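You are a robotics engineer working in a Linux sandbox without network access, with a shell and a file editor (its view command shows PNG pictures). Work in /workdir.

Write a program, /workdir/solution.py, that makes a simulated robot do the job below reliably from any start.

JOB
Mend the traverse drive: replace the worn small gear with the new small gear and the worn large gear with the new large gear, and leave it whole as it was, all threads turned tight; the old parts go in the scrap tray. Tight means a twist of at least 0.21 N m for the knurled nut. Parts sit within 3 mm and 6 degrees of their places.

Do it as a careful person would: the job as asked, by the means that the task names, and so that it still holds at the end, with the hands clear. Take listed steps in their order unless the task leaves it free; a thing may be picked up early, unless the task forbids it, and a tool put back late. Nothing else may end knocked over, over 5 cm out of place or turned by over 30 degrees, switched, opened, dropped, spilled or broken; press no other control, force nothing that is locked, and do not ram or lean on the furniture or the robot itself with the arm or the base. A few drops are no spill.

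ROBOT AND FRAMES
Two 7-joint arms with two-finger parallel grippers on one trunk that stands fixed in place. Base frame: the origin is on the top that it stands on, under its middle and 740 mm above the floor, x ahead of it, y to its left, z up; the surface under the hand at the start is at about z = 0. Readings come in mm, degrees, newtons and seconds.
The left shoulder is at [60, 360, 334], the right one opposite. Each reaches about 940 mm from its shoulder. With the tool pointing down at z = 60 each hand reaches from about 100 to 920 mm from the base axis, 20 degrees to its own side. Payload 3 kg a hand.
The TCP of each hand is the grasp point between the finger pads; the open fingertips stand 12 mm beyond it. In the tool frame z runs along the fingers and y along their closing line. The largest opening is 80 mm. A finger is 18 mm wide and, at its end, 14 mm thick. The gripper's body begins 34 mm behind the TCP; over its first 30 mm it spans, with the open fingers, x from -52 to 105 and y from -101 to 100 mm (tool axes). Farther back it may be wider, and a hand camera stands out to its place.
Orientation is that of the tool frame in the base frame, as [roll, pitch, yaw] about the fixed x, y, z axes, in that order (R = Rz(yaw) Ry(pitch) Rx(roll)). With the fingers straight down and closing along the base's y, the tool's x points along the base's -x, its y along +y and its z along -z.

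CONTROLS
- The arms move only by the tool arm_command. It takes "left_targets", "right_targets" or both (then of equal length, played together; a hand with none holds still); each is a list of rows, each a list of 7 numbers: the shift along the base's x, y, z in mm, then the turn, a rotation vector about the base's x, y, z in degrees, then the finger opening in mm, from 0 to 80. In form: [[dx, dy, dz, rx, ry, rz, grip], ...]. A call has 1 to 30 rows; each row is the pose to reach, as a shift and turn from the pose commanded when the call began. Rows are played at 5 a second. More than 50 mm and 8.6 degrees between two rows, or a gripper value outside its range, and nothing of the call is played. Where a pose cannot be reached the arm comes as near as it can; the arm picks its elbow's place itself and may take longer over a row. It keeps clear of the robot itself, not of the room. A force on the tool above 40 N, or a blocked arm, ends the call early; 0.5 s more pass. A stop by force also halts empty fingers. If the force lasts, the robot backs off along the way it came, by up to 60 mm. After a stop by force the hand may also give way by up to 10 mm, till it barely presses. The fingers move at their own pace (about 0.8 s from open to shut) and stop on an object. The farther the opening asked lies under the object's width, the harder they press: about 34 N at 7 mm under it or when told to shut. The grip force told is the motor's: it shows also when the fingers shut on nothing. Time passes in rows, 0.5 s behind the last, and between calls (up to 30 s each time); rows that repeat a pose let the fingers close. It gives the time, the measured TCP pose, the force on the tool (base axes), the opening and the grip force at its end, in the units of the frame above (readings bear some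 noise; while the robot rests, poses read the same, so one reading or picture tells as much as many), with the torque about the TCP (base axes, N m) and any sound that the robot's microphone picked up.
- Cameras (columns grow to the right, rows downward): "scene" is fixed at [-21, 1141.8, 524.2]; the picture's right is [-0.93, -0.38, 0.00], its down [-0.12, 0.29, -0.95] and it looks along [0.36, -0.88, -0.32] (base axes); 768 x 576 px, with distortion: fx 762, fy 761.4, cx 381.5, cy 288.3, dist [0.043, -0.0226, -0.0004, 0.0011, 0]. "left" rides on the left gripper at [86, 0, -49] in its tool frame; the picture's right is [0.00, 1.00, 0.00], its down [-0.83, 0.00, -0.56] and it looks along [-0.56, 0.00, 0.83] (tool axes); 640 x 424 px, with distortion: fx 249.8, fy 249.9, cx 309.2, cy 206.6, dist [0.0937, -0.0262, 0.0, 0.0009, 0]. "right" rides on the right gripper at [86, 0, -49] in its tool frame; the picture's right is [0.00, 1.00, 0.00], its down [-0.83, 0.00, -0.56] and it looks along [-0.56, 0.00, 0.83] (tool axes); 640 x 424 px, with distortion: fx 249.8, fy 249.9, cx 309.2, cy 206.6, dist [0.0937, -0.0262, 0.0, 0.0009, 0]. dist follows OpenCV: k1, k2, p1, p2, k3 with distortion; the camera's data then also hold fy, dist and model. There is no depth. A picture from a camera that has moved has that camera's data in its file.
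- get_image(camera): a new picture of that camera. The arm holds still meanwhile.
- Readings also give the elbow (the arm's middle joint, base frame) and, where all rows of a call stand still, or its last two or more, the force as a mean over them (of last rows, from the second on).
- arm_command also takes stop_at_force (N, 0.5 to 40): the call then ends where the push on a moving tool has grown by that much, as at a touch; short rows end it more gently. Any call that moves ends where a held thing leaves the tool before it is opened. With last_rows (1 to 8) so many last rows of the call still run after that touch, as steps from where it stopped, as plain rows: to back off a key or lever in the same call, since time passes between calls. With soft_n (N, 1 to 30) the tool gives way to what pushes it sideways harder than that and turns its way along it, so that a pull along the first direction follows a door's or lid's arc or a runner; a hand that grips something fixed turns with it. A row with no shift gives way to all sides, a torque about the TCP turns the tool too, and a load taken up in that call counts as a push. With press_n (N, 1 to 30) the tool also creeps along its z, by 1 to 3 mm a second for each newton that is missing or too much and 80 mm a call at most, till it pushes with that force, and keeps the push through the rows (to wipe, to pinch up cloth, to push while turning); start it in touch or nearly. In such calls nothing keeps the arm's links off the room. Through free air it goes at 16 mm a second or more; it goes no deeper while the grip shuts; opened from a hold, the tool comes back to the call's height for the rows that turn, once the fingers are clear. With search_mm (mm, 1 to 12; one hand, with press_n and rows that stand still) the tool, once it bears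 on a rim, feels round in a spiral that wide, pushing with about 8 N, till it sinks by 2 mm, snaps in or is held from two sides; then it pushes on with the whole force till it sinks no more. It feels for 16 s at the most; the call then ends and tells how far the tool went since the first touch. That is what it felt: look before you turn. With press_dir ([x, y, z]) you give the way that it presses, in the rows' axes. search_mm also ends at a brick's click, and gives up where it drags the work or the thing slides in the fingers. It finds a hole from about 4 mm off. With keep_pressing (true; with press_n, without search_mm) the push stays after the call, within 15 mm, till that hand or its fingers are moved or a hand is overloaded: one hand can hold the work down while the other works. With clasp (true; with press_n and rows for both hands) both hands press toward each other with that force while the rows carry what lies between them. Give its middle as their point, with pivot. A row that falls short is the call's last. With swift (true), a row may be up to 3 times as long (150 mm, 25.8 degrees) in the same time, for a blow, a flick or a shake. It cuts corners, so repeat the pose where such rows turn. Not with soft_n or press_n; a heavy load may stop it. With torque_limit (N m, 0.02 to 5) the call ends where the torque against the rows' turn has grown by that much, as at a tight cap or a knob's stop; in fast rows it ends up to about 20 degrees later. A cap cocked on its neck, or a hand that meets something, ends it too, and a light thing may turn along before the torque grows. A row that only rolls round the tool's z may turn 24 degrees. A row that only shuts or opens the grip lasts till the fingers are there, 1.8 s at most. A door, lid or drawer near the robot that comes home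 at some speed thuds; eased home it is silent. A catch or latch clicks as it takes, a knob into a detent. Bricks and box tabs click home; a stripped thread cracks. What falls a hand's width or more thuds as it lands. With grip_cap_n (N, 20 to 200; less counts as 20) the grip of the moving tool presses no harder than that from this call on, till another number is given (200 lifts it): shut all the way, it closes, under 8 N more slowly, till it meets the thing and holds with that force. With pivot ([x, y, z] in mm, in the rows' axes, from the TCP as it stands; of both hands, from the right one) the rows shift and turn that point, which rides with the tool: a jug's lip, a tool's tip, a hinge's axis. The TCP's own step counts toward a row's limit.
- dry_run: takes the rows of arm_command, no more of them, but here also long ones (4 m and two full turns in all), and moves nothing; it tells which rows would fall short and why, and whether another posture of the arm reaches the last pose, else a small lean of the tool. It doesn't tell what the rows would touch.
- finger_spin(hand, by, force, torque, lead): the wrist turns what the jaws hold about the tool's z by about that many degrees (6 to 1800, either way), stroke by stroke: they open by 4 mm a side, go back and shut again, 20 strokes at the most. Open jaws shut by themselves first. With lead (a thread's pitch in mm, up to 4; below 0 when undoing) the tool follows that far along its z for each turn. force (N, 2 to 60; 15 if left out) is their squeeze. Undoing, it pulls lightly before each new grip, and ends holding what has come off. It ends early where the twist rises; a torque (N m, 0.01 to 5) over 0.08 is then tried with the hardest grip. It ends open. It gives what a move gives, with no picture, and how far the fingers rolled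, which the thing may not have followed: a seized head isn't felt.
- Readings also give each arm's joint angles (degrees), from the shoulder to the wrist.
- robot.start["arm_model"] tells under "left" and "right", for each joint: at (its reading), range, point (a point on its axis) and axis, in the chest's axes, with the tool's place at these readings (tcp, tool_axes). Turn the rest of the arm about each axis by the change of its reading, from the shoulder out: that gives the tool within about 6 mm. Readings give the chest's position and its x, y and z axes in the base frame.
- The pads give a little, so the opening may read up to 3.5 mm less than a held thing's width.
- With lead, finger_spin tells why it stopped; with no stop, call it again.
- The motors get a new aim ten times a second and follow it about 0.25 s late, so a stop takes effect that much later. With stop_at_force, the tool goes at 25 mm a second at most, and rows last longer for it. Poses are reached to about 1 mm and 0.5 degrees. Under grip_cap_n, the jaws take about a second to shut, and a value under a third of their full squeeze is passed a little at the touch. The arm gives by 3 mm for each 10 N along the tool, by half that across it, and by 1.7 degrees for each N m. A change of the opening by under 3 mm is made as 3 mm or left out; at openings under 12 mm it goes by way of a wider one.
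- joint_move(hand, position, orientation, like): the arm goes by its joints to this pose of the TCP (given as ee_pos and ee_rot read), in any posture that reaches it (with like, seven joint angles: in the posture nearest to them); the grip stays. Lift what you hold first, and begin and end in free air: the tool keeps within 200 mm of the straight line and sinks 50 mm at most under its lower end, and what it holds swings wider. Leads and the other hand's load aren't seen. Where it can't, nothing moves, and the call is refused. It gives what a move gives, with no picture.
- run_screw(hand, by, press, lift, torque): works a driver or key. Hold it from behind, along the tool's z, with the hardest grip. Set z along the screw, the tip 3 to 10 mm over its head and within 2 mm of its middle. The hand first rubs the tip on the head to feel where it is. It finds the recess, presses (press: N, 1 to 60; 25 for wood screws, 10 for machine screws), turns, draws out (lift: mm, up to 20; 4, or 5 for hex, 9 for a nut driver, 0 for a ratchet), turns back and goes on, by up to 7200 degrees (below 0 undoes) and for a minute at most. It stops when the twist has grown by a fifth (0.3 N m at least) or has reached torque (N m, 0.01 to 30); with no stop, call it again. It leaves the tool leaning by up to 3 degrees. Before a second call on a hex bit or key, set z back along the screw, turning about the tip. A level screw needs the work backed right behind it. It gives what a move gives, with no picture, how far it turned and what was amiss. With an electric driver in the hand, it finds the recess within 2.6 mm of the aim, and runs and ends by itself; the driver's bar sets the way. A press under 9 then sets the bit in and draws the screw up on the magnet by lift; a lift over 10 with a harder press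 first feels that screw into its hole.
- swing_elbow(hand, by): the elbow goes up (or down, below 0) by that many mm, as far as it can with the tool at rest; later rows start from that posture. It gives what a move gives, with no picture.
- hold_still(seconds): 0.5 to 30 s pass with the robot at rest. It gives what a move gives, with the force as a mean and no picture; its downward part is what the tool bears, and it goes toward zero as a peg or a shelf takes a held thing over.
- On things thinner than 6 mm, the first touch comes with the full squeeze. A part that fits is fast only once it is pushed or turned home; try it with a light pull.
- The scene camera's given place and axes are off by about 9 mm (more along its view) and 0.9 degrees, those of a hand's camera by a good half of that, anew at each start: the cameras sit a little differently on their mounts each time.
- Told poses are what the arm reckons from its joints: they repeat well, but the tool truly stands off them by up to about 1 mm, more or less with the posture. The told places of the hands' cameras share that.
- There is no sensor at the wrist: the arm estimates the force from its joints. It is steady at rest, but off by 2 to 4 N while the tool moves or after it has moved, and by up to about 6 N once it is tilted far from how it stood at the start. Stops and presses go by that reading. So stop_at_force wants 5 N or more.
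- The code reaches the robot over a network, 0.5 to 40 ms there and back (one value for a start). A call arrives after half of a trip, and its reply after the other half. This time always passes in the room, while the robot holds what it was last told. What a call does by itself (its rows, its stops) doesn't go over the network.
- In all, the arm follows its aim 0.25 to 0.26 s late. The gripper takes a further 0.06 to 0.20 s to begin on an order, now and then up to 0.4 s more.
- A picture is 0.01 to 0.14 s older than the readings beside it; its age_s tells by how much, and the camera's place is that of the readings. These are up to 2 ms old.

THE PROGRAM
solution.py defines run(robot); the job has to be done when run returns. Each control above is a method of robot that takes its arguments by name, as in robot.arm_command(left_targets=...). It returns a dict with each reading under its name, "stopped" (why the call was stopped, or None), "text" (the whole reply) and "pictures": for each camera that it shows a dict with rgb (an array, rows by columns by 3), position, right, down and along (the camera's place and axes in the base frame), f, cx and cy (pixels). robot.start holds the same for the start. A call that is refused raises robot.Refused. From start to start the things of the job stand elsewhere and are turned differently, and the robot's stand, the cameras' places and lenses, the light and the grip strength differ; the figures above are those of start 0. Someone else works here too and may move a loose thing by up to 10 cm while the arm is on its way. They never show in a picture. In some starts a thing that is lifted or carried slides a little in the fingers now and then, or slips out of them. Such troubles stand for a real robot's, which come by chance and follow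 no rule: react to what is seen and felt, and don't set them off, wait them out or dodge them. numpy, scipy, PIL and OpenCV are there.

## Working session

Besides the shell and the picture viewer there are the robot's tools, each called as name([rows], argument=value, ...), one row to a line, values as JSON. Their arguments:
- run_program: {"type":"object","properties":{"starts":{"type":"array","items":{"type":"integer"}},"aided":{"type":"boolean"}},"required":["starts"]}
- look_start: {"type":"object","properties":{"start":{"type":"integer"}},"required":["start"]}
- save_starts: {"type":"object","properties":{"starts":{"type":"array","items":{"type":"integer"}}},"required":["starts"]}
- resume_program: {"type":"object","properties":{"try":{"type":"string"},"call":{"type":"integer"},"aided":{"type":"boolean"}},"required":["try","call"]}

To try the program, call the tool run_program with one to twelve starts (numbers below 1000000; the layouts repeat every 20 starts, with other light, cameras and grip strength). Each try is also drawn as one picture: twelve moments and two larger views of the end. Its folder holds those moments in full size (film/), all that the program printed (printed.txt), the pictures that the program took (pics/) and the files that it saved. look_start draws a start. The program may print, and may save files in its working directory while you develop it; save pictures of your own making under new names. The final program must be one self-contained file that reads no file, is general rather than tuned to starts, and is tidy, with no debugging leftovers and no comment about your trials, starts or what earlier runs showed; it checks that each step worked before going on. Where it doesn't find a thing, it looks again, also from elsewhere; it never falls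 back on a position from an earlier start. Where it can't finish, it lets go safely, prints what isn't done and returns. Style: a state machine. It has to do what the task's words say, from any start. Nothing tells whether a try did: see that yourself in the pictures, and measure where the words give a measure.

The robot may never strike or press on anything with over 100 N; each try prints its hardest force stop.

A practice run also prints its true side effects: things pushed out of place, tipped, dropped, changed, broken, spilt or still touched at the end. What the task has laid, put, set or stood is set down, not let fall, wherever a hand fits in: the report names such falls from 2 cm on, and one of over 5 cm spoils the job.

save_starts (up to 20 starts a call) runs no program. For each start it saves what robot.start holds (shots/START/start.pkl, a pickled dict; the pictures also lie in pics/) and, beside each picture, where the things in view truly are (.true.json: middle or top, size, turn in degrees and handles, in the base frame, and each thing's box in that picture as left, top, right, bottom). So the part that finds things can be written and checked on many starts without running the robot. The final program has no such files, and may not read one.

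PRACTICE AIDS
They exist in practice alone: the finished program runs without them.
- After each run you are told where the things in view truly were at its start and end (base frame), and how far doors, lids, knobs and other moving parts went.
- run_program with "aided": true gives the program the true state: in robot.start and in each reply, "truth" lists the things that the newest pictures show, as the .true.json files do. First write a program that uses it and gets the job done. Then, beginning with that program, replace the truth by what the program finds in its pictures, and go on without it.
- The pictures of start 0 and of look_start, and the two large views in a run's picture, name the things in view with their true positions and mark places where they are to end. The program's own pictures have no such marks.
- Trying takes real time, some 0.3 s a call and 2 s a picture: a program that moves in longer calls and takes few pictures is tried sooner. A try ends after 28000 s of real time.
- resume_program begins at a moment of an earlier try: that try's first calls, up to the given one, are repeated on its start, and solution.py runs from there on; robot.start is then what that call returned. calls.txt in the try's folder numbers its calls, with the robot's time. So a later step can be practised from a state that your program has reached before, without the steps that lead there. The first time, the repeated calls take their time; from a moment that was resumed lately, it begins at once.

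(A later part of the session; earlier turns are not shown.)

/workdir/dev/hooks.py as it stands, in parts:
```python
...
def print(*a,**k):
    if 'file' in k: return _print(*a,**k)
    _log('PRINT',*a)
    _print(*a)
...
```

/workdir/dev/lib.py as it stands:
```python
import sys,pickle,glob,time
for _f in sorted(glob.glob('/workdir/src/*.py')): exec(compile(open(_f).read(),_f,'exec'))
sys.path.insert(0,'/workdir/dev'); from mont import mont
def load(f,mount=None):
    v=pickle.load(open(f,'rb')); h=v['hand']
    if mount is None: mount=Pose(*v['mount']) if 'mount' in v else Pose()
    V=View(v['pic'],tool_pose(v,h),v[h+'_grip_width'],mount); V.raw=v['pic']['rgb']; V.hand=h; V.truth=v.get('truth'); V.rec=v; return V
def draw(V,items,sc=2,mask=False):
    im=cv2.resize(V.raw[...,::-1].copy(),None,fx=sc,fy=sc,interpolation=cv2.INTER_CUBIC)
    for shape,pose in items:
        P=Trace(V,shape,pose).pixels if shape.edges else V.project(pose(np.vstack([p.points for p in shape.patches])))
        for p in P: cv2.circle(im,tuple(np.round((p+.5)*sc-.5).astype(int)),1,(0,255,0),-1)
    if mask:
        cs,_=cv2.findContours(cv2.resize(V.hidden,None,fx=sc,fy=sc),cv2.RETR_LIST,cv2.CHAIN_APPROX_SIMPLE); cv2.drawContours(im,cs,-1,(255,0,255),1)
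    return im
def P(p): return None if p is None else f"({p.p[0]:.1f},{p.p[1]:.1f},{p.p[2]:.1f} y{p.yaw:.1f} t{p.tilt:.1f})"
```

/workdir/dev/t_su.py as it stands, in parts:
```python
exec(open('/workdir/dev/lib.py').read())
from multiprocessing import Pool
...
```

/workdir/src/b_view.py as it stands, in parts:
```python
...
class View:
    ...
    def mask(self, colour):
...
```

```bash
cd /workdir && grep -v "dry short" runs/036_start137/log.txt | grep -n "STATE\|PRINT\|view\|sight\|outline\|part" | sed -n '95,260p' | cut -c1-220; cat dev/mont.py
```

```text
305:[735 c259]   sight v41 [('(381.5,-18.1,-1.6 h-0.0 t4.3)', 1.0)]
306:[735 c259]   sight v41 [('(270.0,33.0,19.6 h177.3 t22.2)', 0.26), ('(207.1,48.3,8.9 h-162.9 t17.0)', 0.16), ('(159.9,542.7,25.4 h-114.2 t12.3)', 0.0)]
308:[740 c262]   view 42
309:[740 c262]   sight v42 [('(65.5,268.1,10.1 h-0.9 t17.2)', 0.19), ('(32.5,269.2,9.5 h-2.2 t31.0)', 0.12), ('(-0.4,275.4,11.2 h-2.0 t32.8)', 0.08)]
310:[740 c262]   sight v42 [('(62.8,265.8,10.2 h-3.4 t28.3)', 0.04)]
311:[740 c262] PRINT Held up: the new small gear is not in sight.
312:[740 c262]   part None
313:[740 c262] STATE SURVEY new small gear
316:[748 c266]   view 43
318:[751 c268]   view 44
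324:[763 c275]   view 45
326:[766 c277]   view 46
328:[768 c279]   view 47
331:[768 c279] STATE FIND new small gear
332:[768 c279]   outline [44] (189.4,87.7,-0.2 h0.0 t1.2) tilt 1 dir 133 s 0.92
333:[768 c279]   outline [44] (-11.3,288.1,20.7 h221.2 t88.0) tilt 92 dir -140 s 0.88
334:[768 c279]   outline [45] (189.8,93.2,6.0 h-0.0 t1.6) tilt 2 dir 31 s 0.79
335:[768 c279]   outline [46] (188.7,87.9,25.3 h243.7 t32.0) tilt 148 dir 34 s 0.93
336:[768 c279]   outline [46] (-34.7,-288.5,9.6 h2.9 t29.8) tilt 30 dir -66 s 0.79
339:[778 c283]   view 48
340:[778 c283]   outline [48] (188.0,89.2,0.0 h-0.0 t0.4) tilt 0 dir -102 s 0.97
341:[778 c283]   sight v48 []
342:[778 c283]   sight v48 []
343:[778 c283]   sight v48 []
344:[778 c283]   part (188.0,89.2,0.0 h-0.0 t0.4)
345:[778 c283] STATE SIZE_UP new small gear
347:[780 c287]   view 49
348:[780 c287]   outline [49] (188.6,88.4,-0.1 h0.0 t0.9) tilt 1 dir 143 s 0.97
356:[801 c298]   view 50
357:[801 c298]   outline [49, 50] (187.2,87.7,23.2 h255.1 t40.9) tilt 139 dir 41 s 0.42
359:[805 c302]   view 51
360:[805 c302]   outline [49, 51] (188.8,88.6,0.5 h0.0 t2.7) tilt 3 dir 155 s 0.41
362:[809 c306]   view 52
363:[809 c306]   outline [49, 52] (189.2,90.0,22.7 h-79.3 t42.9) tilt 137 dir -125 s 0.42
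364:[809 c306] PRINT Held up: the new small gear is not where it seemed to be.
365:[809 c306]   part None
366:[809 c306] STATE SURVEY new small gear
369:[816 c311]   view 53
371:[818 c313]   view 54
377:[829 c320]   view 55
379:[831 c322]   view 56
381:[833 c324]   view 57
384:[833 c324] STATE FIND new small gear
385:[833 c324]   outline [53] (190.8,85.3,4.6 h0.1 t4.3) tilt 4 dir -50 s 0.82
386:[833 c324]   outline [53] (519.5,193.9,16.1 h-5.3 t57.0) tilt 57 dir 6 s 0.66
387:[833 c324]   outline [53] (520.1,184.8,16.3 h-5.4 t57.0) tilt 57 dir 7 s 0.76
388:[833 c324]   outline [53] (519.4,178.8,18.7 h-5.3 t56.8) tilt 57 dir 7 s 0.75
389:[833 c324]   outline [53] (518.8,180.3,18.9 h-4.6 t58.0) tilt 58 dir 5 s 0.75
390:[833 c324]   outline [54] (533.4,200.7,23.1 h267.0 t39.4) tilt 141 dir -133 s 0.60
391:[833 c324]   outline [55] (189.2,91.8,7.2 h-0.0 t1.5) tilt 2 dir 7 s 0.81
392:[833 c324]   outline [55] (530.6,220.0,20.3 h156.8 t59.3) tilt 121 dir 165 s 0.67
393:[833 c324]   outline [55] (531.4,216.3,21.3 h115.6 t58.9) tilt 121 dir 139 s 0.67
394:[833 c324]   outline [55] (533.7,56.2,17.7 h-5.1 t63.9) tilt 64 dir 4 s 0.71
395:[833 c324]   outline [55] (534.7,45.3,19.8 h-7.9 t65.0) tilt 65 dir 6 s 0.70
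396:[833 c324]   outline [55] (536.4,29.1,19.3 h-9.7 t65.7) tilt 66 dir 7 s 0.69
397:[833 c324]   outline [55] (538.7,12.9,18.6 h-7.2 t64.6) tilt 65 dir 6 s 0.68
398:[833 c324]   outline [55] (540.0,4.0,18.6 h-8.0 t64.9) tilt 65 dir 6 s 0.67
399:[833 c324]   outline [55] (541.1,-6.8,18.1 h-10.0 t65.7) tilt 66 dir 7 s 0.67
400:[833 c324]   outline [55] (541.1,-13.5,18.1 h-7.0 t64.5) tilt 65 dir 5 s 0.66
401:[833 c324]   outline [56] (189.0,88.3,23.7 h163.7 t32.5) tilt 148 dir -9 s 0.92
402:[833 c324]   outline [56] (524.3,152.7,16.9 h-6.6 t59.3) tilt 59 dir 7 s 0.73
403:[833 c324]   outline [56] (521.2,163.5,18.8 h-6.7 t61.6) tilt 62 dir 6 s 0.78
404:[833 c324]   outline [56] (525.2,135.9,17.7 h-6.6 t61.1) tilt 61 dir 6 s 0.75
407:[844 c328]   view 58
409:[846 c331]   view 59
410:[846 c331]   outline [59] (523.1,209.1,20.2 h-80.5 t89.7) tilt 90 dir 7 s 0.78
411:[846 c331]   outline [59] (524.3,201.1,20.0 h186.3 t89.3) tilt 91 dir 6 s 0.72
412:[846 c331]   outline [59] (525.5,183.9,21.1 h-69.5 t88.4) tilt 88 dir 6 s 0.72
413:[846 c331]   sight v59 [('(446.9,-158.2,5.9 h0.4 t14.0)', 0.38), ('(445.7,-136.2,9.8 h2.4 t35.9)', 0.25), ('(444.6,-62.9,-5.3 h0.1 t8.2)', 0.47)]
414:[846 c331]   sight v59 [('(439.0,-164.5,6.4 h-1.0 t20.0)', 0.36), ('(443.0,-140.7,11.0 h0.2 t18.3)', 0.27), ('(437.8,-59.5,-4.9 h0.5 t10.8)', 0.5)]
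415:[846 c331]   part (523.1,209.1,20.2 h-80.5 t89.7)
416:[846 c331] STATE SIZE_UP new small gear
418:[850 c334]   view 60
419:[850 c334]   outline [60] (513.2,202.0,16.3 h-3.4 t50.6) tilt 51 dir 6 s 0.70
422:[862 c338]   view 61
423:[862 c338]   outline [60, 61] (536.4,181.9,20.2 h77.1 t52.7) tilt 127 dir 122 s 0.46
426:[872 c343]   view 62
427:[872 c343]   outline [60, 62] (514.0,193.5,17.3 h-3.7 t52.0) tilt 52 dir 6 s 0.68
429:[876 c346]   view 63
430:[876 c346]   outline [60, 63] (515.0,188.1,15.9 h-3.3 t48.7) tilt 49 dir 7 s 0.71
433:[888 c350]   view 64
434:[888 c350]   outline [60, 63, 64] (535.8,178.1,20.1 h112.9 t54.4) tilt 126 dir 139 s 0.48
435:[888 c350]   part (515.0,188.1,15.9 h-3.3 t48.7)
436:[888 c350] STATE TURN_UP new small gear
437:[888 c350] PRINT Held up: no hand reaches the new small gear.
438:[888 c350] STATE RECOVER new small gear
441:[893 c353] STATE FIND new small gear
443:[894 c356]   view 65
445:[898 c359]   view 66
446:[898 c359]   outline [66] (520.4,195.5,19.4 h-10.2 t66.2) tilt 66 dir 7 s 0.65
447:[898 c359]   outline [66] (520.9,187.9,20.3 h-13.7 t67.7) tilt 68 dir 9 s 0.65
448:[898 c359]   outline [66] (520.4,183.6,20.1 h-12.8 t70.8) tilt 71 dir 7 s 0.67
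450:[902 c362]   view 67
451:[902 c362] PRINT Held up: the new small gear is not in sight.
452:[902 c362]   part None
453:[902 c362] STATE SURVEY new small gear
456:[906 c366]   view 68
458:[909 c368]   view 69
460:[911 c370]   view 70
466:[923 c377]   view 71
468:[926 c379]   view 72
471:[926 c379] STATE FIND new small gear
472:[926 c379]   outline [68] (190.8,93.3,21.1 h-80.2 t73.0) tilt 107 dir 66 s 0.84
473:[926 c379]   outline [68] (543.3,0.7,20.3 h-26.2 t78.3) tilt 78 dir 8 s 0.82
474:[926 c379]   outline [68] (542.3,-13.4,18.1 h8.0 t66.3) tilt 66 dir -5 s 0.66
475:[926 c379]   outline [68] (543.6,-4.4,19.1 h-22.7 t78.3) tilt 78 dir 7 s 0.79
476:[926 c379]   outline [69] (188.8,88.1,24.8 h188.3 t30.7) tilt 149 dir 4 s 0.94
477:[926 c379]   outline [69] (547.0,-31.2,15.2 h-4.1 t51.6) tilt 52 dir 7 s 0.70
478:[926 c379]   outline [69] (543.9,-42.8,19.4 h-6.9 t56.7) tilt 57 dir 9 s 0.79
479:[926 c379]   outline [69] (-24.6,-292.6,21.0 h155.6 t75.4) tilt 105 dir 161 s 0.78
480:[926 c379]   outline [69] (545.2,-21.2,15.6 h-4.6 t53.2) tilt 53 dir 7 s 0.70
481:[926 c379]   outline [69] (535.2,34.3,17.5 h-5.3 t58.7) tilt 59 dir 6 s 0.71
482:[926 c379]   outline [69] (539.1,11.4,17.1 h-5.6 t57.0) tilt 57 dir 7 s 0.72
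483:[926 c379]   outline [70] (580.2,-172.5,20.8 h243.8 t57.6) tilt 122 dir 40 s 0.67
484:[926 c379]   outline [70] (655.2,-193.3,20.8 h35.5 t74.8) tilt 75 dir 156 s 0.78
485:[926 c379]   outline [70] (580.0,-155.9,23.3 h-87.5 t73.3) tilt 107 dir -117 s 0.67
486:[926 c379]   outline [70] (558.4,-126.7,20.0 h-12.6 t74.7) tilt 75 dir 5 s 0.70
487:[926 c379]   outline [70] (578.7,-154.6,24.6 h-21.2 t68.3) tilt 68 dir -126 s 0.67
488:[926 c379]   outline [70] (597.7,-175.0,6.0 h-1.4 t18.9) tilt 19 dir 57 s 0.65
489:[926 c379]   outline [70] (642.9,-186.5,33.7 h-22.6 t78.7) tilt 79 dir 6 s 0.70
490:[926 c379]   outline [70] (554.9,-93.3,19.2 h-10.3 t64.5) tilt 65 dir 8 s 0.71
491:[926 c379]   outline [71] (581.4,-169.0,23.8 h-63.2 t43.5) tilt 136 dir -118 s 0.69
492:[926 c379]   outline [71] (581.7,-169.9,23.0 h-23.8 t85.4) tilt 85 dir -116 s 0.72
493:[926 c379]   outline [71] (571.6,-94.8,20.6 h157.7 t89.3) tilt 91 dir 158 s 0.61
494:[926 c379]   outline [71] (571.9,-106.6,21.8 h256.4 t59.5) tilt 121 dir -133 s 0.61
495:[926 c379]   outline [71] (574.4,-127.8,22.3 h243.8 t68.9) tilt 111 dir -136 s 0.62
496:[926 c379]   outline [71] (725.3,-156.8,19.7 h30.9 t87.8) tilt 88 dir -58 s 0.57
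499:[938 c383]   view 73
501:[942 c387]   view 74
503:[946 c390]   view 75
506:[953 c395]   view 76
509:[965 c399]   view 77
510:[965 c399]   outline [77] (199.5,88.6,7.5 h-0.0 t23.5) tilt 24 dir -180 s 0.83
511:[965 c399]   outline [77] (163.8,-409.5,23.6 h169.2 t30.5) tilt 150 dir -6 s 0.81
512:[965 c399]   sight v77 [('(378.7,-18.5,-2.9 h-0.0 t1.5)', 0.98), ('(420.6,-366.5,53.4 h-0.0 t3.6)', 0.41), ('(345.7,-439.7,10.8 h2.1 t28.4)', 0.35)]
513:[965 c399]   part (199.5,88.6,7.5 h-0.0 t23.5)
514:[965 c399] STATE SIZE_UP new small gear
516:[970 c402]   view 78
518:[975 c406]   view 79
520:[980 c410]   view 80
521:[980 c410] PRINT Held up: the new small gear is not where it seemed to be.
522:[980 c410]   part None
523:[980 c410] STATE SURVEY new small gear
526:[987 c415]   view 81
528:[990 c417]   view 82
534:[1001 c424]   view 83
536:[1004 c426]   view 84
538:[1005 c428]   view 85
541:[1005 c428] STATE FIND new small gear
542:[1005 c428]   outline [83] (189.4,91.6,21.1 h258.1 t88.4) tilt 92 dir 73 s 0.85
543:[1005 c428]   outline [84] (189.5,88.4,23.6 h164.1 t30.4) tilt 150 dir -9 s 0.93
544:[1005 c428]   outline [85] (576.5,-162.1,22.6 h186.4 t44.7) tilt 135 dir 4 s 0.65
545:[1005 c428]   outline [85] (745.3,-265.8,24.3 h-80.3 t19.5) tilt 160 dir -129 s 0.65
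548:[1015 c432]   view 86
549:[1015 c432]   outline [86] (539.2,-154.4,53.6 h41.2 t82.8) tilt 83 dir -40 s 0.67
550:[1015 c432]   outline [86] (625.5,-164.7,25.2 h22.2 t36.1) tilt 144 dir -80 s 0.59
551:[1015 c432]   outline [86] (728.4,-181.1,19.6 h34.1 t81.1) tilt 81 dir 132 s 0.60
552:[1015 c432]   outline [86] (687.8,-125.8,23.4 h-74.8 t34.4) tilt 146 dir -125 s 0.61
559:[1032 c442]   view 87
561:[1034 c445]   view 88
562:[1034 c445]   outline [88] (586.0,-179.9,21.2 h-4.2 t89.9) tilt 90 dir 86 s 0.70
563:[1034 c445]   outline [88] (624.9,-168.6,22.7 h-89.2 t69.1) tilt 111 dir -120 s 0.59
564:[1034 c445]   outline [88] (647.1,-164.4,26.5 h-35.8 t70.4) tilt 110 dir -99 s 0.60
565:[1034 c445]   outline [88] (676.1,-162.2,22.5 h-87.7 t61.3) tilt 119 dir -124 s 0.66
566:[1034 c445]   outline [88] (695.4,-160.1,22.4 h-83.3 t50.3) tilt 130 dir -125 s 0.68
567:[1034 c445]   outline [88] (423.1,590.9,7.7 h-0.3 t11.9) tilt 12 dir -168 s 0.65
import sys,pickle,cv2,numpy as np,glob
def mont(ims,out,cols=2,scale=1.0,labels=None):
    ims=[cv2.resize(i,None,fx=scale,fy=scale,interpolation=cv2.INTER_CUBIC if scale>1 else cv2.INTER_AREA) for i in ims]
    h=max(i.shape[0] for i in ims); w=max(i.shape[1] for i in ims); rows=(len(ims)+cols-1)//cols
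    o=np.zeros((rows*h,cols*w,3),np.uint8)
    for k,i in enumerate(ims):
        o[k//cols*h:k//cols*h+i.shape[0],k%cols*w:k%cols*w+i.shape[1]]=i
        if labels: cv2.putText(o,str(labels[k]),(k%cols*w+3,k//cols*h+14),0,0.5,(0,255,255),1)
    cv2.imwrite(out,o)
if __name__=='__main__':
    out=sys.argv[1]; cols=int(sys.argv[2]); sc=float(sys.argv[3]); fs=sys.argv[4:]
    ims=[pickle.load(open(f,'rb'))['pic']['rgb'][...,::-1].copy() if f.endswith('pkl') else cv2.imread(f) for f in fs]
    mont(ims,out,cols,sc,[f.split('/')[-1] for f in fs])
```

```bash
cd /workdir && cat > dev/t137.py <<'E'
exec(open('/workdir/dev/lib.py').read())
ims=[]
for n in (40,41,42,48,50,51):
    V=load(f'runs/036_start137/v{n:03d}.pkl')
    im=V.raw[...,::-1].copy()
    bal=np.clip(V.rgb[...,::-1],0,255).astype(np.uint8)
    m=(V.mask('white')*255).astype(np.uint8)
    cv2.putText(im,f'v{n} {V.hand}',(5,20),0,0.7,(0,0,255),2)
    ims.append(np.hstack([im,cv2.cvtColor(m,cv2.COLOR_GRAY2BGR)]))
cv2.imwrite('/tmp/m137.png',np.vstack([np.hstack(ims[i:i+1]) for i in (0,1,2,4)]))
E
python3 dev/t137.py
```

```text
(no output)
```

View /tmp/m137.png

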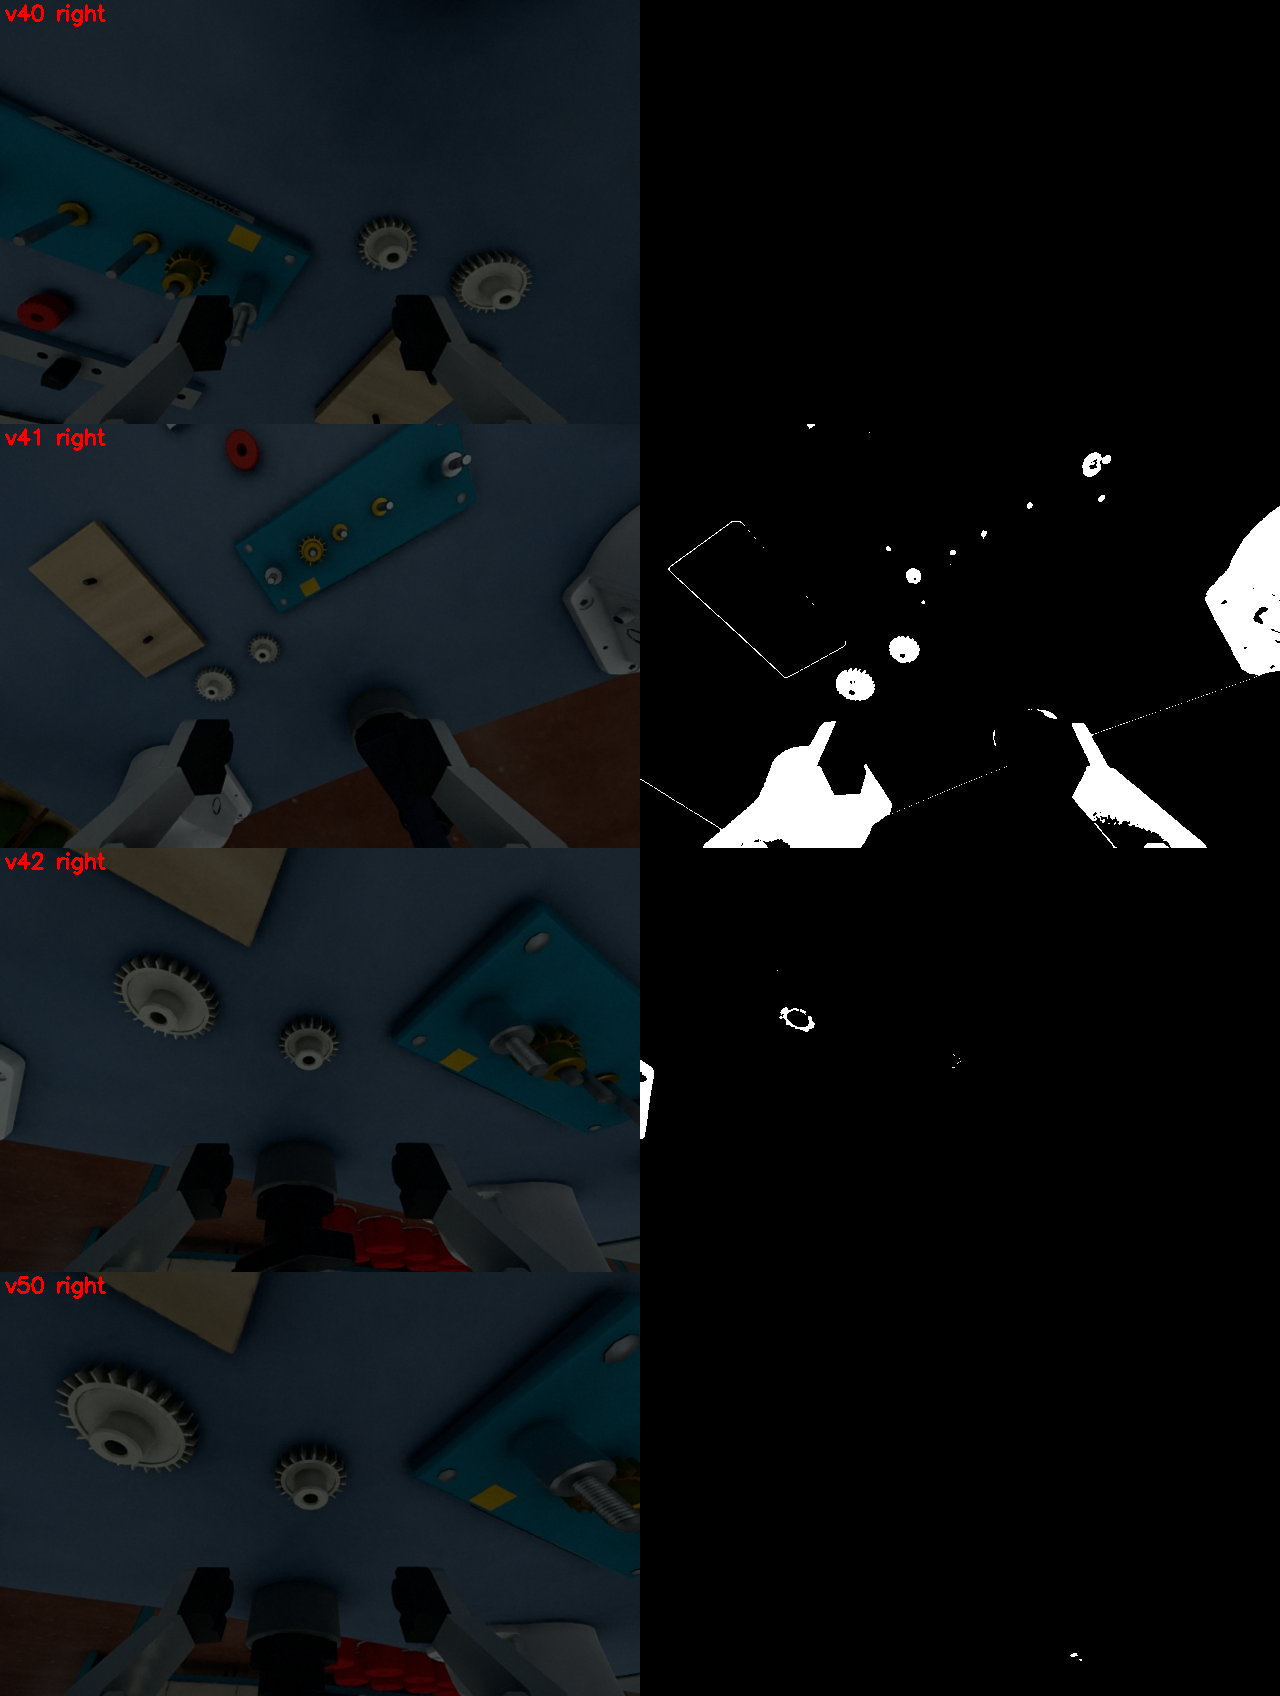

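```bash
cd /workdir && cat > dev/t137b.py <<'E'
exec(open('/workdir/dev/lib.py').read())
import os
def stats(f):
    v=pickle.load(open(f,'rb'))
    rgb=cv2.GaussianBlur(np.asarray(v['pic']['rgb'],np.float32),(0,0),0.7)
    r,g,b=(rgb[...,k]+1 for k in range(3))
    t=(r>0.4*b)&(r<0.85*b)&(g>0.62*b)&(g<0.93*b)
    return v['hand'],int((t&(b>50)).sum()),int((t&(b>12)).sum()),np.median(rgb[t&(b>12)],axis=0).round(0) if (t&(b>12)).any() else None, np.median(rgb[t&(b>50)],axis=0).round(0) if (t&(b>50)).any() else None
for n in list(range(1,60)):
    print(n,*stats(f'runs/036_start137/v{n:03d}.pkl'))
E
python3 dev/t137b.py; du -sh runs; df -h /workdir | tail -1; ls runs | tail -80 | tr '\n' ' '
```

```text
1 left 151854 152446 [100. 128. 155.] [100. 128. 155.]
2 left 192565 193118 [102. 132. 160.] [102. 132. 160.]
3 left 139420 141486 [ 99. 127. 153.] [ 99. 127. 153.]
4 right 107405 186182 [28. 40. 50.] [30. 42. 52.]
5 right 39226 130007 [27. 38. 47.] [29. 40. 50.]
6 right 2497 160163 [23. 34. 43.] [29. 39. 49.]
7 right 13 170151 [21. 31. 40.] [36. 46. 50.]
8 right 3563 178406 [23. 33. 42.] [29. 40. 49.]
9 right 2 180877 [20. 30. 39.] [38. 45. 50.]
10 left 177526 180115 [ 94. 121. 146.] [ 94. 121. 147.]
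11 left 178058 180960 [ 97. 125. 152.] [ 97. 125. 152.]
12 left 196751 198637 [107. 136. 163.] [107. 136. 164.]
13 left 187744 190618 [ 94. 122. 148.] [ 95. 122. 148.]
14 left 173904 176163 [ 97. 126. 152.] [ 97. 126. 152.]
15 left 174643 176940 [ 90. 117. 143.] [ 90. 118. 143.]
16 left 173728 175971 [ 92. 120. 146.] [ 93. 120. 146.]
17 left 210440 211433 [ 92. 120. 146.] [ 92. 120. 146.]
18 left 227072 228254 [102. 130. 156.] [102. 130. 156.]
19 left 222013 223531 [ 99. 126. 151.] [ 99. 126. 151.]
20 right 66 140786 [20. 30. 38.] [40. 47. 51.]
21 right 15037 141542 [22. 32. 40.] [29. 40. 50.]
22 right 43208 141753 [24. 35. 45.] [31. 42. 53.]
23 right 355 194442 [23. 33. 42.] [29. 39. 49.]
24 right 4970 210225 [22. 33. 42.] [29. 40. 49.]
25 right 1952 206088 [22. 32. 41.] [29. 39. 49.]
26 left 174429 175739 [ 93. 121. 146.] [ 93. 121. 146.]
27 left 158328 160085 [ 97. 125. 151.] [ 97. 125. 151.]
28 left 214872 215890 [ 85. 112. 135.] [ 85. 112. 136.]
29 left 213895 215896 [ 99. 127. 153.] [ 99. 127. 153.]
30 right 1173 161629 [23. 33. 42.] [28. 39. 49.]
31 right 0 155807 [20. 30. 38.] None
32 right 0 112043 [23. 33. 42.] None
33 right 29173 120990 [26. 36. 46.] [28. 40. 50.]
34 right 0 160886 [18. 28. 36.] None
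35 right 30956 157845 [23. 33. 43.] [29. 41. 51.]
36 right 3 59527 [23. 33. 42.] [28. 39. 49.]
37 right 2371 72814 [24. 34. 43.] [29. 40. 50.]
38 right 5501 154057 [20. 31. 40.] [30. 41. 50.]
39 right 2420 180057 [18. 28. 37.] [30. 41. 50.]
40 right 1 186366 [18. 29. 37.] [39. 45. 49.]
41 right 6122 157117 [23. 34. 44.] [29. 40. 50.]
42 right 1872 150643 [22. 33. 42.] [30. 41. 51.]
43 right 85374 163085 [28. 39. 49.] [29. 41. 51.]
44 right 11833 167746 [24. 35. 44.] [29. 40. 50.]
45 left 127515 128369 [ 95. 123. 148.] [ 95. 123. 148.]
46 left 191247 192605 [100. 130. 157.] [100. 130. 157.]
47 left 143657 144334 [110. 139. 168.] [110. 139. 168.]
48 left 187690 188674 [ 84. 111. 135.] [ 84. 111. 135.]
49 left 188609 189443 [ 95. 124. 150.] [ 95. 124. 151.]
50 right 444 154193 [20. 30. 39.] [30. 41. 50.]
51 right 14 158528 [19. 29. 38.] [40. 46. 49.]
52 right 11 159493 [19. 28. 36.] [40. 46. 50.]
53 right 136539 182494 [30. 41. 52.] [31. 43. 53.]
54 right 77124 124667 [29. 40. 50.] [30. 42. 52.]
55 left 148545 149230 [ 97. 125. 151.] [ 97. 125. 151.]
56 left 189045 189658 [ 97. 127. 154.] [ 97. 127. 154.]
57 left 133785 135821 [111. 142. 172.] [111. 142. 172.]
58 left 151693 152036 [ 91. 121. 148.] [ 91. 121. 148.]
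59 left 149855 150029 [103. 134. 164.] [103. 134. 164.]
13G	runs
/dev/vda        252G   14G   68G  18% /
023_start97 024_start100 024_start101 024_start102 024_start83 024_start85 024_start87 024_start88 024_start89 024_start90 024_start91 024_start98 024_start99 025_start103 025_start104 025_start105 025_start106 025_start107 025_start108 025_start109 025_start110 025_start111 025_start112 025_start113 025_start114 026_start115 026_start116 026_start117 026_start118 026_start119 026_start120 026_start121 026_start122 026_start123 026_start128 026_start129 026_start130 027_start124 027_start125 027_start126 027_start127 027_start131 027_start132 027_start133 027_start134 027_start143 027_start148 027_start149 027_start150 028_start143 029_start143 030_start143 031_start143 032_start143 033_start143 034_start143 035_start143 035_start146 035_start152 035_start161 035_start163 035_start168 035_start169 035_start170 035_start171 035_start183 035_start189 035_start190 036_start125 036_start135 036_start136 036_start137 036_start138 036_start139 036_start140 036_start142 036_start144 036_start147 036_start169 036_start190 
```

```bash
cd /workdir && cat > dev/t_bright.py <<'E'
import pickle,glob,numpy as np,cv2,os,re
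seen={}
for d in sorted(glob.glob('/workdir/runs/*_start*')):
    s=int(d.split('start')[-1])
    if s in seen: continue
    fs=sorted(glob.glob(d+'/v0*.pkl'))[:14]
    if len(fs)<12: continue
    out={}
    for f in fs:
        v=pickle.load(open(f,'rb'))
        if 'pic' not in v: continue
        rgb=cv2.GaussianBlur(np.asarray(v['pic']['rgb'],np.float32),(0,0),0.7)[::3,::3]
        r,g,b=(rgb[...,k]+1 for k in range(3))
        t=(r>0.3*b)&(r<0.9*b)&(g>0.55*b)&(g<0.97*b)&(b>10)
        if t.sum()>500: out.setdefault(v['hand'],[]).append(np.r_[np.median(rgb[t],axis=0),(rgb.max(-1)>250).mean()])
    seen[s]=(d,out)
rows=[]
for s,(d,o) in seen.items():
    for h,a in o.items():
        a=np.array(a); m=np.median(a,0); rows.append((m[2],s,h,m[0]/m[2],m[1]/m[2],a[:,2].min(),a[:,2].max(),m[3],os.path.basename(d)))
rows.sort()
print(len(rows))
for r in rows[:14]+rows[-12:]: print('%.0f s%d %s r/b %.2f g/b %.2f min %.0f max %.0f sat %.3f %s'%r)
a=np.array([r[3:5] for r in rows]); print(a.min(0),a.max(0),a.mean(0),a.std(0))
b=np.array([r[0] for r in rows]); print(np.percentile(b,[0,2,5,10,25,50,75,90,95,98,100]))
rows.sort(key=lambda r:r[3])
for r in rows[:4]+rows[-4:]: print('%.0f s%d %s r/b %.2f g/b %.2f min %.0f max %.0f sat %.3f %s'%r)
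E
python3 dev/t_bright.py
```

```text
236
43 s137 right r/b 0.54 g/b 0.79 min 39 max 50 sat 0.000 036_start137
119 s57 left r/b 0.73 g/b 0.87 min 108 max 129 sat 0.000 018_start57
120 s113 right r/b 0.75 g/b 0.86 min 115 max 129 sat 0.000 025_start113
122 s142 left r/b 0.64 g/b 0.82 min 113 max 138 sat 0.000 036_start142
122 s69 left r/b 0.72 g/b 0.87 min 114 max 130 sat 0.000 018_start69
122 s96 right r/b 0.62 g/b 0.81 min 115 max 144 sat 0.000 023_start96
124 s96 left r/b 0.66 g/b 0.85 min 115 max 135 sat 0.000 023_start96
124 s107 left r/b 0.66 g/b 0.82 min 117 max 134 sat 0.000 025_start107
124 s57 right r/b 0.73 g/b 0.88 min 114 max 133 sat 0.000 018_start57
124 s127 right r/b 0.67 g/b 0.84 min 121 max 144 sat 0.000 027_start127
126 s108 right r/b 0.72 g/b 0.86 min 119 max 131 sat 0.000 025_start108
126 s127 left r/b 0.65 g/b 0.84 min 119 max 135 sat 0.000 027_start127
126 s161 left r/b 0.70 g/b 0.83 min 120 max 132 sat 0.000 035_start161
127 s142 right r/b 0.67 g/b 0.84 min 120 max 138 sat 0.000 036_start142
187 s189 right r/b 0.62 g/b 0.77 min 179 max 205 sat 0.002 035_start189
187 s119 right r/b 0.53 g/b 0.75 min 182 max 197 sat 0.005 026_start119
188 s90 right r/b 0.68 g/b 0.81 min 166 max 210 sat 0.000 024_start90
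191 s123 left r/b 0.71 g/b 0.85 min 182 max 198 sat 0.039 026_start123
192 s51 left r/b 0.59 g/b 0.78 min 183 max 208 sat 0.000 016_start51
192 s94 right r/b 0.67 g/b 0.82 min 177 max 210 sat 0.010 023_start94
193 s100 right r/b 0.67 g/b 0.83 min 180 max 212 sat 0.016 024_start100
194 s53 left r/b 0.69 g/b 0.83 min 174 max 205 sat 0.016 018_start53
195 s44 right r/b 0.65 g/b 0.80 min 192 max 207 sat 0.013 015_start44
200 s56 left r/b 0.68 g/b 0.85 min 162 max 208 sat 0.019 016_start56
200 s81 right r/b 0.62 g/b 0.80 min 190 max 224 sat 0.016 023_start81
201 s51 right r/b 0.67 g/b 0.80 min 188 max 206 sat 0.017 016_start51
[0.52939399 0.75294892] [0.79478085 0.89430153] [0.664731   0.82625581] [0.044714   0.02653728]
[ 42.58647728 122.21889839 126.15292645 132.87966537 141.54196358
 154.09938812 168.41198921 178.45048523 186.19525719 192.96763306
 201.28609467]
187 s119 right r/b 0.53 g/b 0.75 min 182 max 197 sat 0.005 026_start119
43 s137 right r/b 0.54 g/b 0.79 min 39 max 50 sat 0.000 036_start137
151 s55 left r/b 0.56 g/b 0.77 min 140 max 159 sat 0.000 016_start55
150 s114 left r/b 0.56 g/b 0.78 min 138 max 154 sat 0.000 025_start114
172 s4 left r/b 0.78 g/b 0.88 min 161 max 183 sat 0.011 022_start4
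172 s12 left r/b 0.78 g/b 0.87 min 167 max 196 sat 0.036 022_start12
165 s4 right r/b 0.79 g/b 0.87 min 160 max 185 sat 0.002 022_start4
168 s59 right r/b 0.79 g/b 0.89 min 148 max 179 sat 0.012 018_start59
```

save_starts(starts=[1000,1001,1002,1003,1004,1005,1006,1007,1008,1009,1010,1011,1012,1013,1014,1015,1016,1017,1018,1019])

```text
shots/1000: start.pkl, pics/000_scene.true.json, pics/000_right.true.json, pics/000_left.true.json
shots/1001: start.pkl, pics/000_scene.true.json, pics/000_right.true.json, pics/000_left.true.json
shots/1002: start.pkl, pics/000_scene.true.json, pics/000_right.true.json, pics/000_left.true.json
shots/1003: start.pkl, pics/000_scene.true.json, pics/000_right.true.json, pics/000_left.true.json
shots/1004: start.pkl, pics/000_scene.true.json, pics/000_right.true.json, pics/000_left.true.json
shots/1005: start.pkl, pics/000_scene.true.json, pics/000_right.true.json, pics/000_left.true.json
shots/1006: start.pkl, pics/000_scene.true.json, pics/000_right.true.json, pics/000_left.true.json
shots/1007: start.pkl, pics/000_scene.true.json, pics/000_right.true.json, pics/000_left.true.json
shots/1008: start.pkl, pics/000_scene.true.json, pics/000_right.true.json, pics/000_left.true.json
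shots/1009: start.pkl, pics/000_scene.true.json, pics/000_right.true.json, pics/000_left.true.json
shots/1010: start.pkl, pics/000_scene.true.json, pics/000_right.true.json, pics/000_left.true.json
shots/1011: start.pkl, pics/000_scene.true.json, pics/000_right.true.json, pics/000_left.true.json
shots/1012: start.pkl, pics/000_scene.true.json, pics/000_right.true.json, pics/000_left.true.json
shots/1013: start.pkl, pics/000_scene.true.json, pics/000_right.true.json, pics/000_left.true.json
shots/1014: start.pkl, pics/000_scene.true.json, pics/000_right.true.json, pics/000_left.true.json
shots/1015: start.pkl, pics/000_scene.true.json, pics/000_right.true.json, pics/000_left.true.json
shots/1016: start.pkl, pics/000_scene.true.json, pics/000_right.true.json, pics/000_left.true.json
shots/1017: start.pkl, pics/000_scene.true.json, pics/000_right.true.json, pics/000_left.true.json
shots/1018: start.pkl, pics/000_scene.true.json, pics/000_right.true.json, pics/000_left.true.json
shots/1019: start.pkl, pics/000_scene.true.json, pics/000_right.true.json, pics/000_left.true.json
```

```bash
cd /workdir && ls shots | tr '\n' ' '; ls shots/1000 shots/1000/pics
```

```text
0 1 10 1000 1001 1002 1003 1004 1005 1006 1007 1008 1009 1010 1011 1012 1013 1014 1015 1016 1017 1018 1019 11 12 13 14 15 16 17 18 19 2 3 4 5 6 7 8 9 shots/1000:
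pics
start.pkl

shots/1000/pics:
000_left.json
000_left.png
000_left.true.json
000_right.json
000_right.png
000_right.true.json
000_scene.json
000_scene.png
000_scene.true.json
```

save_starts(starts=[1020,1021,1022,1023,1024,1025,1026,1027,1028,1029,1030,1031,1032,1033,1034,1035,1036,1037,1038,1039])

```text
shots/1020: start.pkl, pics/000_scene.true.json, pics/000_right.true.json, pics/000_left.true.json
shots/1021: start.pkl, pics/000_scene.true.json, pics/000_right.true.json, pics/000_left.true.json
shots/1022: start.pkl, pics/000_scene.true.json, pics/000_right.true.json, pics/000_left.true.json
shots/1023: start.pkl, pics/000_scene.true.json, pics/000_right.true.json, pics/000_left.true.json
shots/1024: start.pkl, pics/000_scene.true.json, pics/000_right.true.json, pics/000_left.true.json
shots/1025: start.pkl, pics/000_scene.true.json, pics/000_right.true.json, pics/000_left.true.json
shots/1026: start.pkl, pics/000_scene.true.json, pics/000_right.true.json, pics/000_left.true.json
shots/1027: start.pkl, pics/000_scene.true.json, pics/000_right.true.json, pics/000_left.true.json
shots/1028: start.pkl, pics/000_scene.true.json, pics/000_right.true.json, pics/000_left.true.json
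shots/1029: start.pkl, pics/000_scene.true.json, pics/000_right.true.json, pics/000_left.true.json
shots/1030: start.pkl, pics/000_scene.true.json, pics/000_right.true.json, pics/000_left.true.json
shots/1031: start.pkl, pics/000_scene.true.json, pics/000_right.true.json, pics/000_left.true.json
shots/1032: start.pkl, pics/000_scene.true.json, pics/000_right.true.json, pics/000_left.true.json
shots/1033: start.pkl, pics/000_scene.true.json, pics/000_right.true.json, pics/000_left.true.json
shots/1034: start.pkl, pics/000_scene.true.json, pics/000_right.true.json, pics/000_left.true.json
shots/1035: start.pkl, pics/000_scene.true.json, pics/000_right.true.json, pics/000_left.true.json
shots/1036: start.pkl, pics/000_scene.true.json, pics/000_right.true.json, pics/000_left.true.json
shots/1037: start.pkl, pics/000_scene.true.json, pics/000_right.true.json, pics/000_left.true.json
shots/1038: start.pkl, pics/000_scene.true.json, pics/000_right.true.json, pics/000_left.true.json
shots/1039: start.pkl, pics/000_scene.true.json, pics/000_right.true.json, pics/000_left.true.json
```

save_starts(starts=[1040,1041,1042,1043,1044,1045,1046,1047,1048,1049,1050,1051,1052,1053,1054,1055,1056,1057,1058,1059])

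```text
shots/1040: start.pkl, pics/000_scene.true.json, pics/000_right.true.json, pics/000_left.true.json
shots/1041: start.pkl, pics/000_scene.true.json, pics/000_right.true.json, pics/000_left.true.json
shots/1042: start.pkl, pics/000_scene.true.json, pics/000_right.true.json, pics/000_left.true.json
shots/1043: start.pkl, pics/000_scene.true.json, pics/000_right.true.json, pics/000_left.true.json
shots/1044: start.pkl, pics/000_scene.true.json, pics/000_right.true.json, pics/000_left.true.json
shots/1045: start.pkl, pics/000_scene.true.json, pics/000_right.true.json, pics/000_left.true.json
shots/1046: start.pkl, pics/000_scene.true.json, pics/000_right.true.json, pics/000_left.true.json
shots/1047: start.pkl, pics/000_scene.true.json, pics/000_right.true.json, pics/000_left.true.json
shots/1048: start.pkl, pics/000_scene.true.json, pics/000_right.true.json, pics/000_left.true.json
shots/1049: start.pkl, pics/000_scene.true.json, pics/000_right.true.json, pics/000_left.true.json
shots/1050: start.pkl, pics/000_scene.true.json, pics/000_right.true.json, pics/000_left.true.json
shots/1051: start.pkl, pics/000_scene.true.json, pics/000_right.true.json, pics/000_left.true.json
shots/1052: start.pkl, pics/000_scene.true.json, pics/000_right.true.json, pics/000_left.true.json
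shots/1053: start.pkl, pics/000_scene.true.json, pics/000_right.true.json, pics/000_left.true.json
shots/1054: start.pkl, pics/000_scene.true.json, pics/000_right.true.json, pics/000_left.true.json
shots/1055: start.pkl, pics/000_scene.true.json, pics/000_right.true.json, pics/000_left.true.json
shots/1056: start.pkl, pics/000_scene.true.json, pics/000_right.true.json, pics/000_left.true.json
shots/1057: start.pkl, pics/000_scene.true.json, pics/000_right.true.json, pics/000_left.true.json
shots/1058: start.pkl, pics/000_scene.true.json, pics/000_right.true.json, pics/000_left.true.json
shots/1059: start.pkl, pics/000_scene.true.json, pics/000_right.true.json, pics/000_left.true.json
```

save_starts(starts=[1060,1061,1062,1063,1064,1065,1066,1067,1068,1069,1070,1071,1072,1073,1074,1075,1076,1077,1078,1079])

```text
shots/1060: start.pkl, pics/000_scene.true.json, pics/000_right.true.json, pics/000_left.true.json
shots/1061: start.pkl, pics/000_scene.true.json, pics/000_right.true.json, pics/000_left.true.json
shots/1062: start.pkl, pics/000_scene.true.json, pics/000_right.true.json, pics/000_left.true.json
shots/1063: start.pkl, pics/000_scene.true.json, pics/000_right.true.json, pics/000_left.true.json
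shots/1064: start.pkl, pics/000_scene.true.json, pics/000_right.true.json, pics/000_left.true.json
shots/1065: start.pkl, pics/000_scene.true.json, pics/000_right.true.json, pics/000_left.true.json
shots/1066: start.pkl, pics/000_scene.true.json, pics/000_right.true.json, pics/000_left.true.json
shots/1067: start.pkl, pics/000_scene.true.json, pics/000_right.true.json, pics/000_left.true.json
shots/1068: start.pkl, pics/000_scene.true.json, pics/000_right.true.json, pics/000_left.true.json
shots/1069: start.pkl, pics/000_scene.true.json, pics/000_right.true.json, pics/000_left.true.json
shots/1070: start.pkl, pics/000_scene.true.json, pics/000_right.true.json, pics/000_left.true.json
shots/1071: start.pkl, pics/000_scene.true.json, pics/000_right.true.json, pics/000_left.true.json
shots/1072: start.pkl, pics/000_scene.true.json, pics/000_right.true.json, pics/000_left.true.json
shots/1073: start.pkl, pics/000_scene.true.json, pics/000_right.true.json, pics/000_left.true.json
shots/1074: start.pkl, pics/000_scene.true.json, pics/000_right.true.json, pics/000_left.true.json
shots/1075: start.pkl, pics/000_scene.true.json, pics/000_right.true.json, pics/000_left.true.json
shots/1076: start.pkl, pics/000_scene.true.json, pics/000_right.true.json, pics/000_left.true.json
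shots/1077: start.pkl, pics/000_scene.true.json, pics/000_right.true.json, pics/000_left.true.json
shots/1078: start.pkl, pics/000_scene.true.json, pics/000_right.true.json, pics/000_left.true.json
shots/1079: start.pkl, pics/000_scene.true.json, pics/000_right.true.json, pics/000_left.true.json
```

save_starts(starts=[1080,1081,1082,1083,1084,1085,1086,1087,1088,1089,1090,1091,1092,1093,1094,1095,1096,1097,1098,1099])

```text
shots/1080: start.pkl, pics/000_scene.true.json, pics/000_right.true.json, pics/000_left.true.json
shots/1081: start.pkl, pics/000_scene.true.json, pics/000_right.true.json, pics/000_left.true.json
shots/1082: start.pkl, pics/000_scene.true.json, pics/000_right.true.json, pics/000_left.true.json
shots/1083: start.pkl, pics/000_scene.true.json, pics/000_right.true.json, pics/000_left.true.json
shots/1084: start.pkl, pics/000_scene.true.json, pics/000_right.true.json, pics/000_left.true.json
shots/1085: start.pkl, pics/000_scene.true.json, pics/000_right.true.json, pics/000_left.true.json
shots/1086: start.pkl, pics/000_scene.true.json, pics/000_right.true.json, pics/000_left.true.json
shots/1087: start.pkl, pics/000_scene.true.json, pics/000_right.true.json, pics/000_left.true.json
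shots/1088: start.pkl, pics/000_scene.true.json, pics/000_right.true.json, pics/000_left.true.json
shots/1089: start.pkl, pics/000_scene.true.json, pics/000_right.true.json, pics/000_left.true.json
shots/1090: start.pkl, pics/000_scene.true.json, pics/000_right.true.json, pics/000_left.true.json
shots/1091: start.pkl, pics/000_scene.true.json, pics/000_right.true.json, pics/000_left.true.json
shots/1092: start.pkl, pics/000_scene.true.json, pics/000_right.true.json, pics/000_left.true.json
shots/1093: start.pkl, pics/000_scene.true.json, pics/000_right.true.json, pics/000_left.true.json
shots/1094: start.pkl, pics/000_scene.true.json, pics/000_right.true.json, pics/000_left.true.json
shots/1095: start.pkl, pics/000_scene.true.json, pics/000_right.true.json, pics/000_left.true.json
shots/1096: start.pkl, pics/000_scene.true.json, pics/000_right.true.json, pics/000_left.true.json
shots/1097: start.pkl, pics/000_scene.true.json, pics/000_right.true.json, pics/000_left.true.json
shots/1098: start.pkl, pics/000_scene.true.json, pics/000_right.true.json, pics/000_left.true.json
shots/1099: start.pkl, pics/000_scene.true.json, pics/000_right.true.json, pics/000_left.true.json
```

```bash
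cd /workdir && cat > dev/t_cams.py <<'E'
import pickle,glob,numpy as np,cv2,os
rows=[];ims={}
for d in sorted(glob.glob('/workdir/shots/*')):
    s=int(os.path.basename(d)); st=pickle.load(open(d+'/start.pkl','rb'))
    for c,p in st['pictures'].items():
        raw=np.asarray(p['rgb']); rgb=cv2.GaussianBlur(raw.astype(np.float32),(0,0),0.7)
        r,g,b=(rgb[...,k]+1 for k in range(3))
        t=(r>0.3*b)&(r<0.9*b)&(g>0.55*b)&(g<0.97*b)&(b>10)
        m=np.median(rgb[t],axis=0) if t.any() else np.zeros(3)+1
        G=cv2.cvtColor(raw,cv2.COLOR_RGB2GRAY).astype(np.float32)
        hp=G-cv2.GaussianBlur(G,(0,0),1.5)
        noise=1.48*np.median(np.abs(hp[t]))/m[1]*130
        sharp=np.percentile(np.abs(cv2.Laplacian(cv2.GaussianBlur(G,(0,0),0.7),cv2.CV_32F)),99.7)/m[1]*130
        rows.append((s,c,m[2],m[0]/m[2],m[1]/m[2],t.mean(),(raw.max(-1)>250).mean(),noise,sharp,p.get('age_s',0)))
        ims[s,c]=raw
names='blue r/b g/b share sat noise sharp age'.split()
for cam in ('hand','scene'):
    R=[r for r in rows if (r[1]=='scene')==(cam=='scene')]
    for k,n in enumerate(names):
        R.sort(key=lambda r:r[2+k])
        f=lambda r:'%d%s:%.2f'%(r[0],r[1][0],r[2+k])
        print(cam,n,*map(f,R[:4]),'... med %.2f ...'%R[len(R)//2][2+k],*map(f,R[-4:]))
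E
python3 dev/t_cams.py
```

```text
hand blue 1082r:118.19 1061r:121.79 1005l:122.83 1050l:123.21 ... med 159.68 ... 1092r:205.79 1040l:206.58 1071l:207.00 1015l:215.21
hand r/b 1018l:0.56 1010l:0.56 1055l:0.56 1061r:0.57 ... med 0.66 ... 1014r:0.77 12l:0.77 4l:0.78 4r:0.79
hand g/b 1055l:0.76 1038l:0.76 1077l:0.76 1045l:0.76 ... med 0.83 ... 1091r:0.90 1000l:0.90 0r:0.90 1061r:0.93
hand share 1000r:0.06 1028l:0.10 1043r:0.15 1061r:0.17 ... med 0.43 ... 1077r:0.62 1055r:0.62 1015l:0.64 1055l:0.68
hand sat 1000r:0.00 1028l:0.00 1043r:0.00 1061r:0.00 ... med 0.00 ... 12l:0.04 4l:0.04 1015l:0.05 4r:0.08
hand noise 1086l:0.59 7l:0.63 1065r:0.65 1071l:0.65 ... med 1.17 ... 16l:2.51 1011r:2.52 1077l:2.54 1088l:3.32
hand sharp 1005r:20.47 1003r:21.41 1015r:21.43 1046r:21.69 ... med 49.68 ... 1007r:77.61 1031r:78.00 1047r:78.08 15l:78.99
hand age 1033r:0.01 1049l:0.01 1009l:0.01 1013l:0.01 ... med 0.04 ... 14l:0.13 14r:0.13 1051l:0.13 1087l:0.13
scene blue 1033s:111.75 1043s:116.83 1009s:125.89 1068s:127.68 ... med 153.39 ... 1071s:193.01 1092s:218.88 1091s:222.87 1040s:241.68
scene r/b 1067s:0.58 1045s:0.58 1025s:0.59 1077s:0.60 ... med 0.68 ... 1046s:0.76 1017s:0.77 4s:0.78 1039s:0.79
scene g/b 1045s:0.76 1077s:0.77 1025s:0.78 1067s:0.78 ... med 0.84 ... 1029s:0.89 1039s:0.89 1046s:0.90 1099s:0.90
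scene share 1005s:0.22 1000s:0.25 1029s:0.25 1068s:0.26 ... med 0.42 ... 1071s:0.69 11s:0.69 1067s:0.72 1045s:0.80
scene sat 1068s:0.00 1043s:0.00 1066s:0.00 1096s:0.00 ... med 0.00 ... 1092s:0.11 1041s:0.13 1091s:0.16 1040s:0.33
scene noise 1002s:0.71 1022s:0.76 1018s:0.80 1069s:0.82 ... med 1.44 ... 1063s:2.62 14s:2.80 1010s:2.81 11s:3.12
scene sharp 1091s:38.53 1057s:39.89 1040s:42.75 9s:43.86 ... med 61.69 ... 1041s:84.23 1075s:84.82 1025s:87.59 1042s:90.90
scene age 1023s:0.02 1028s:0.02 1061s:0.02 1089s:0.02 ... med 0.06 ... 1010s:0.12 1087s:0.13 1030s:0.13 1016s:0.13
```

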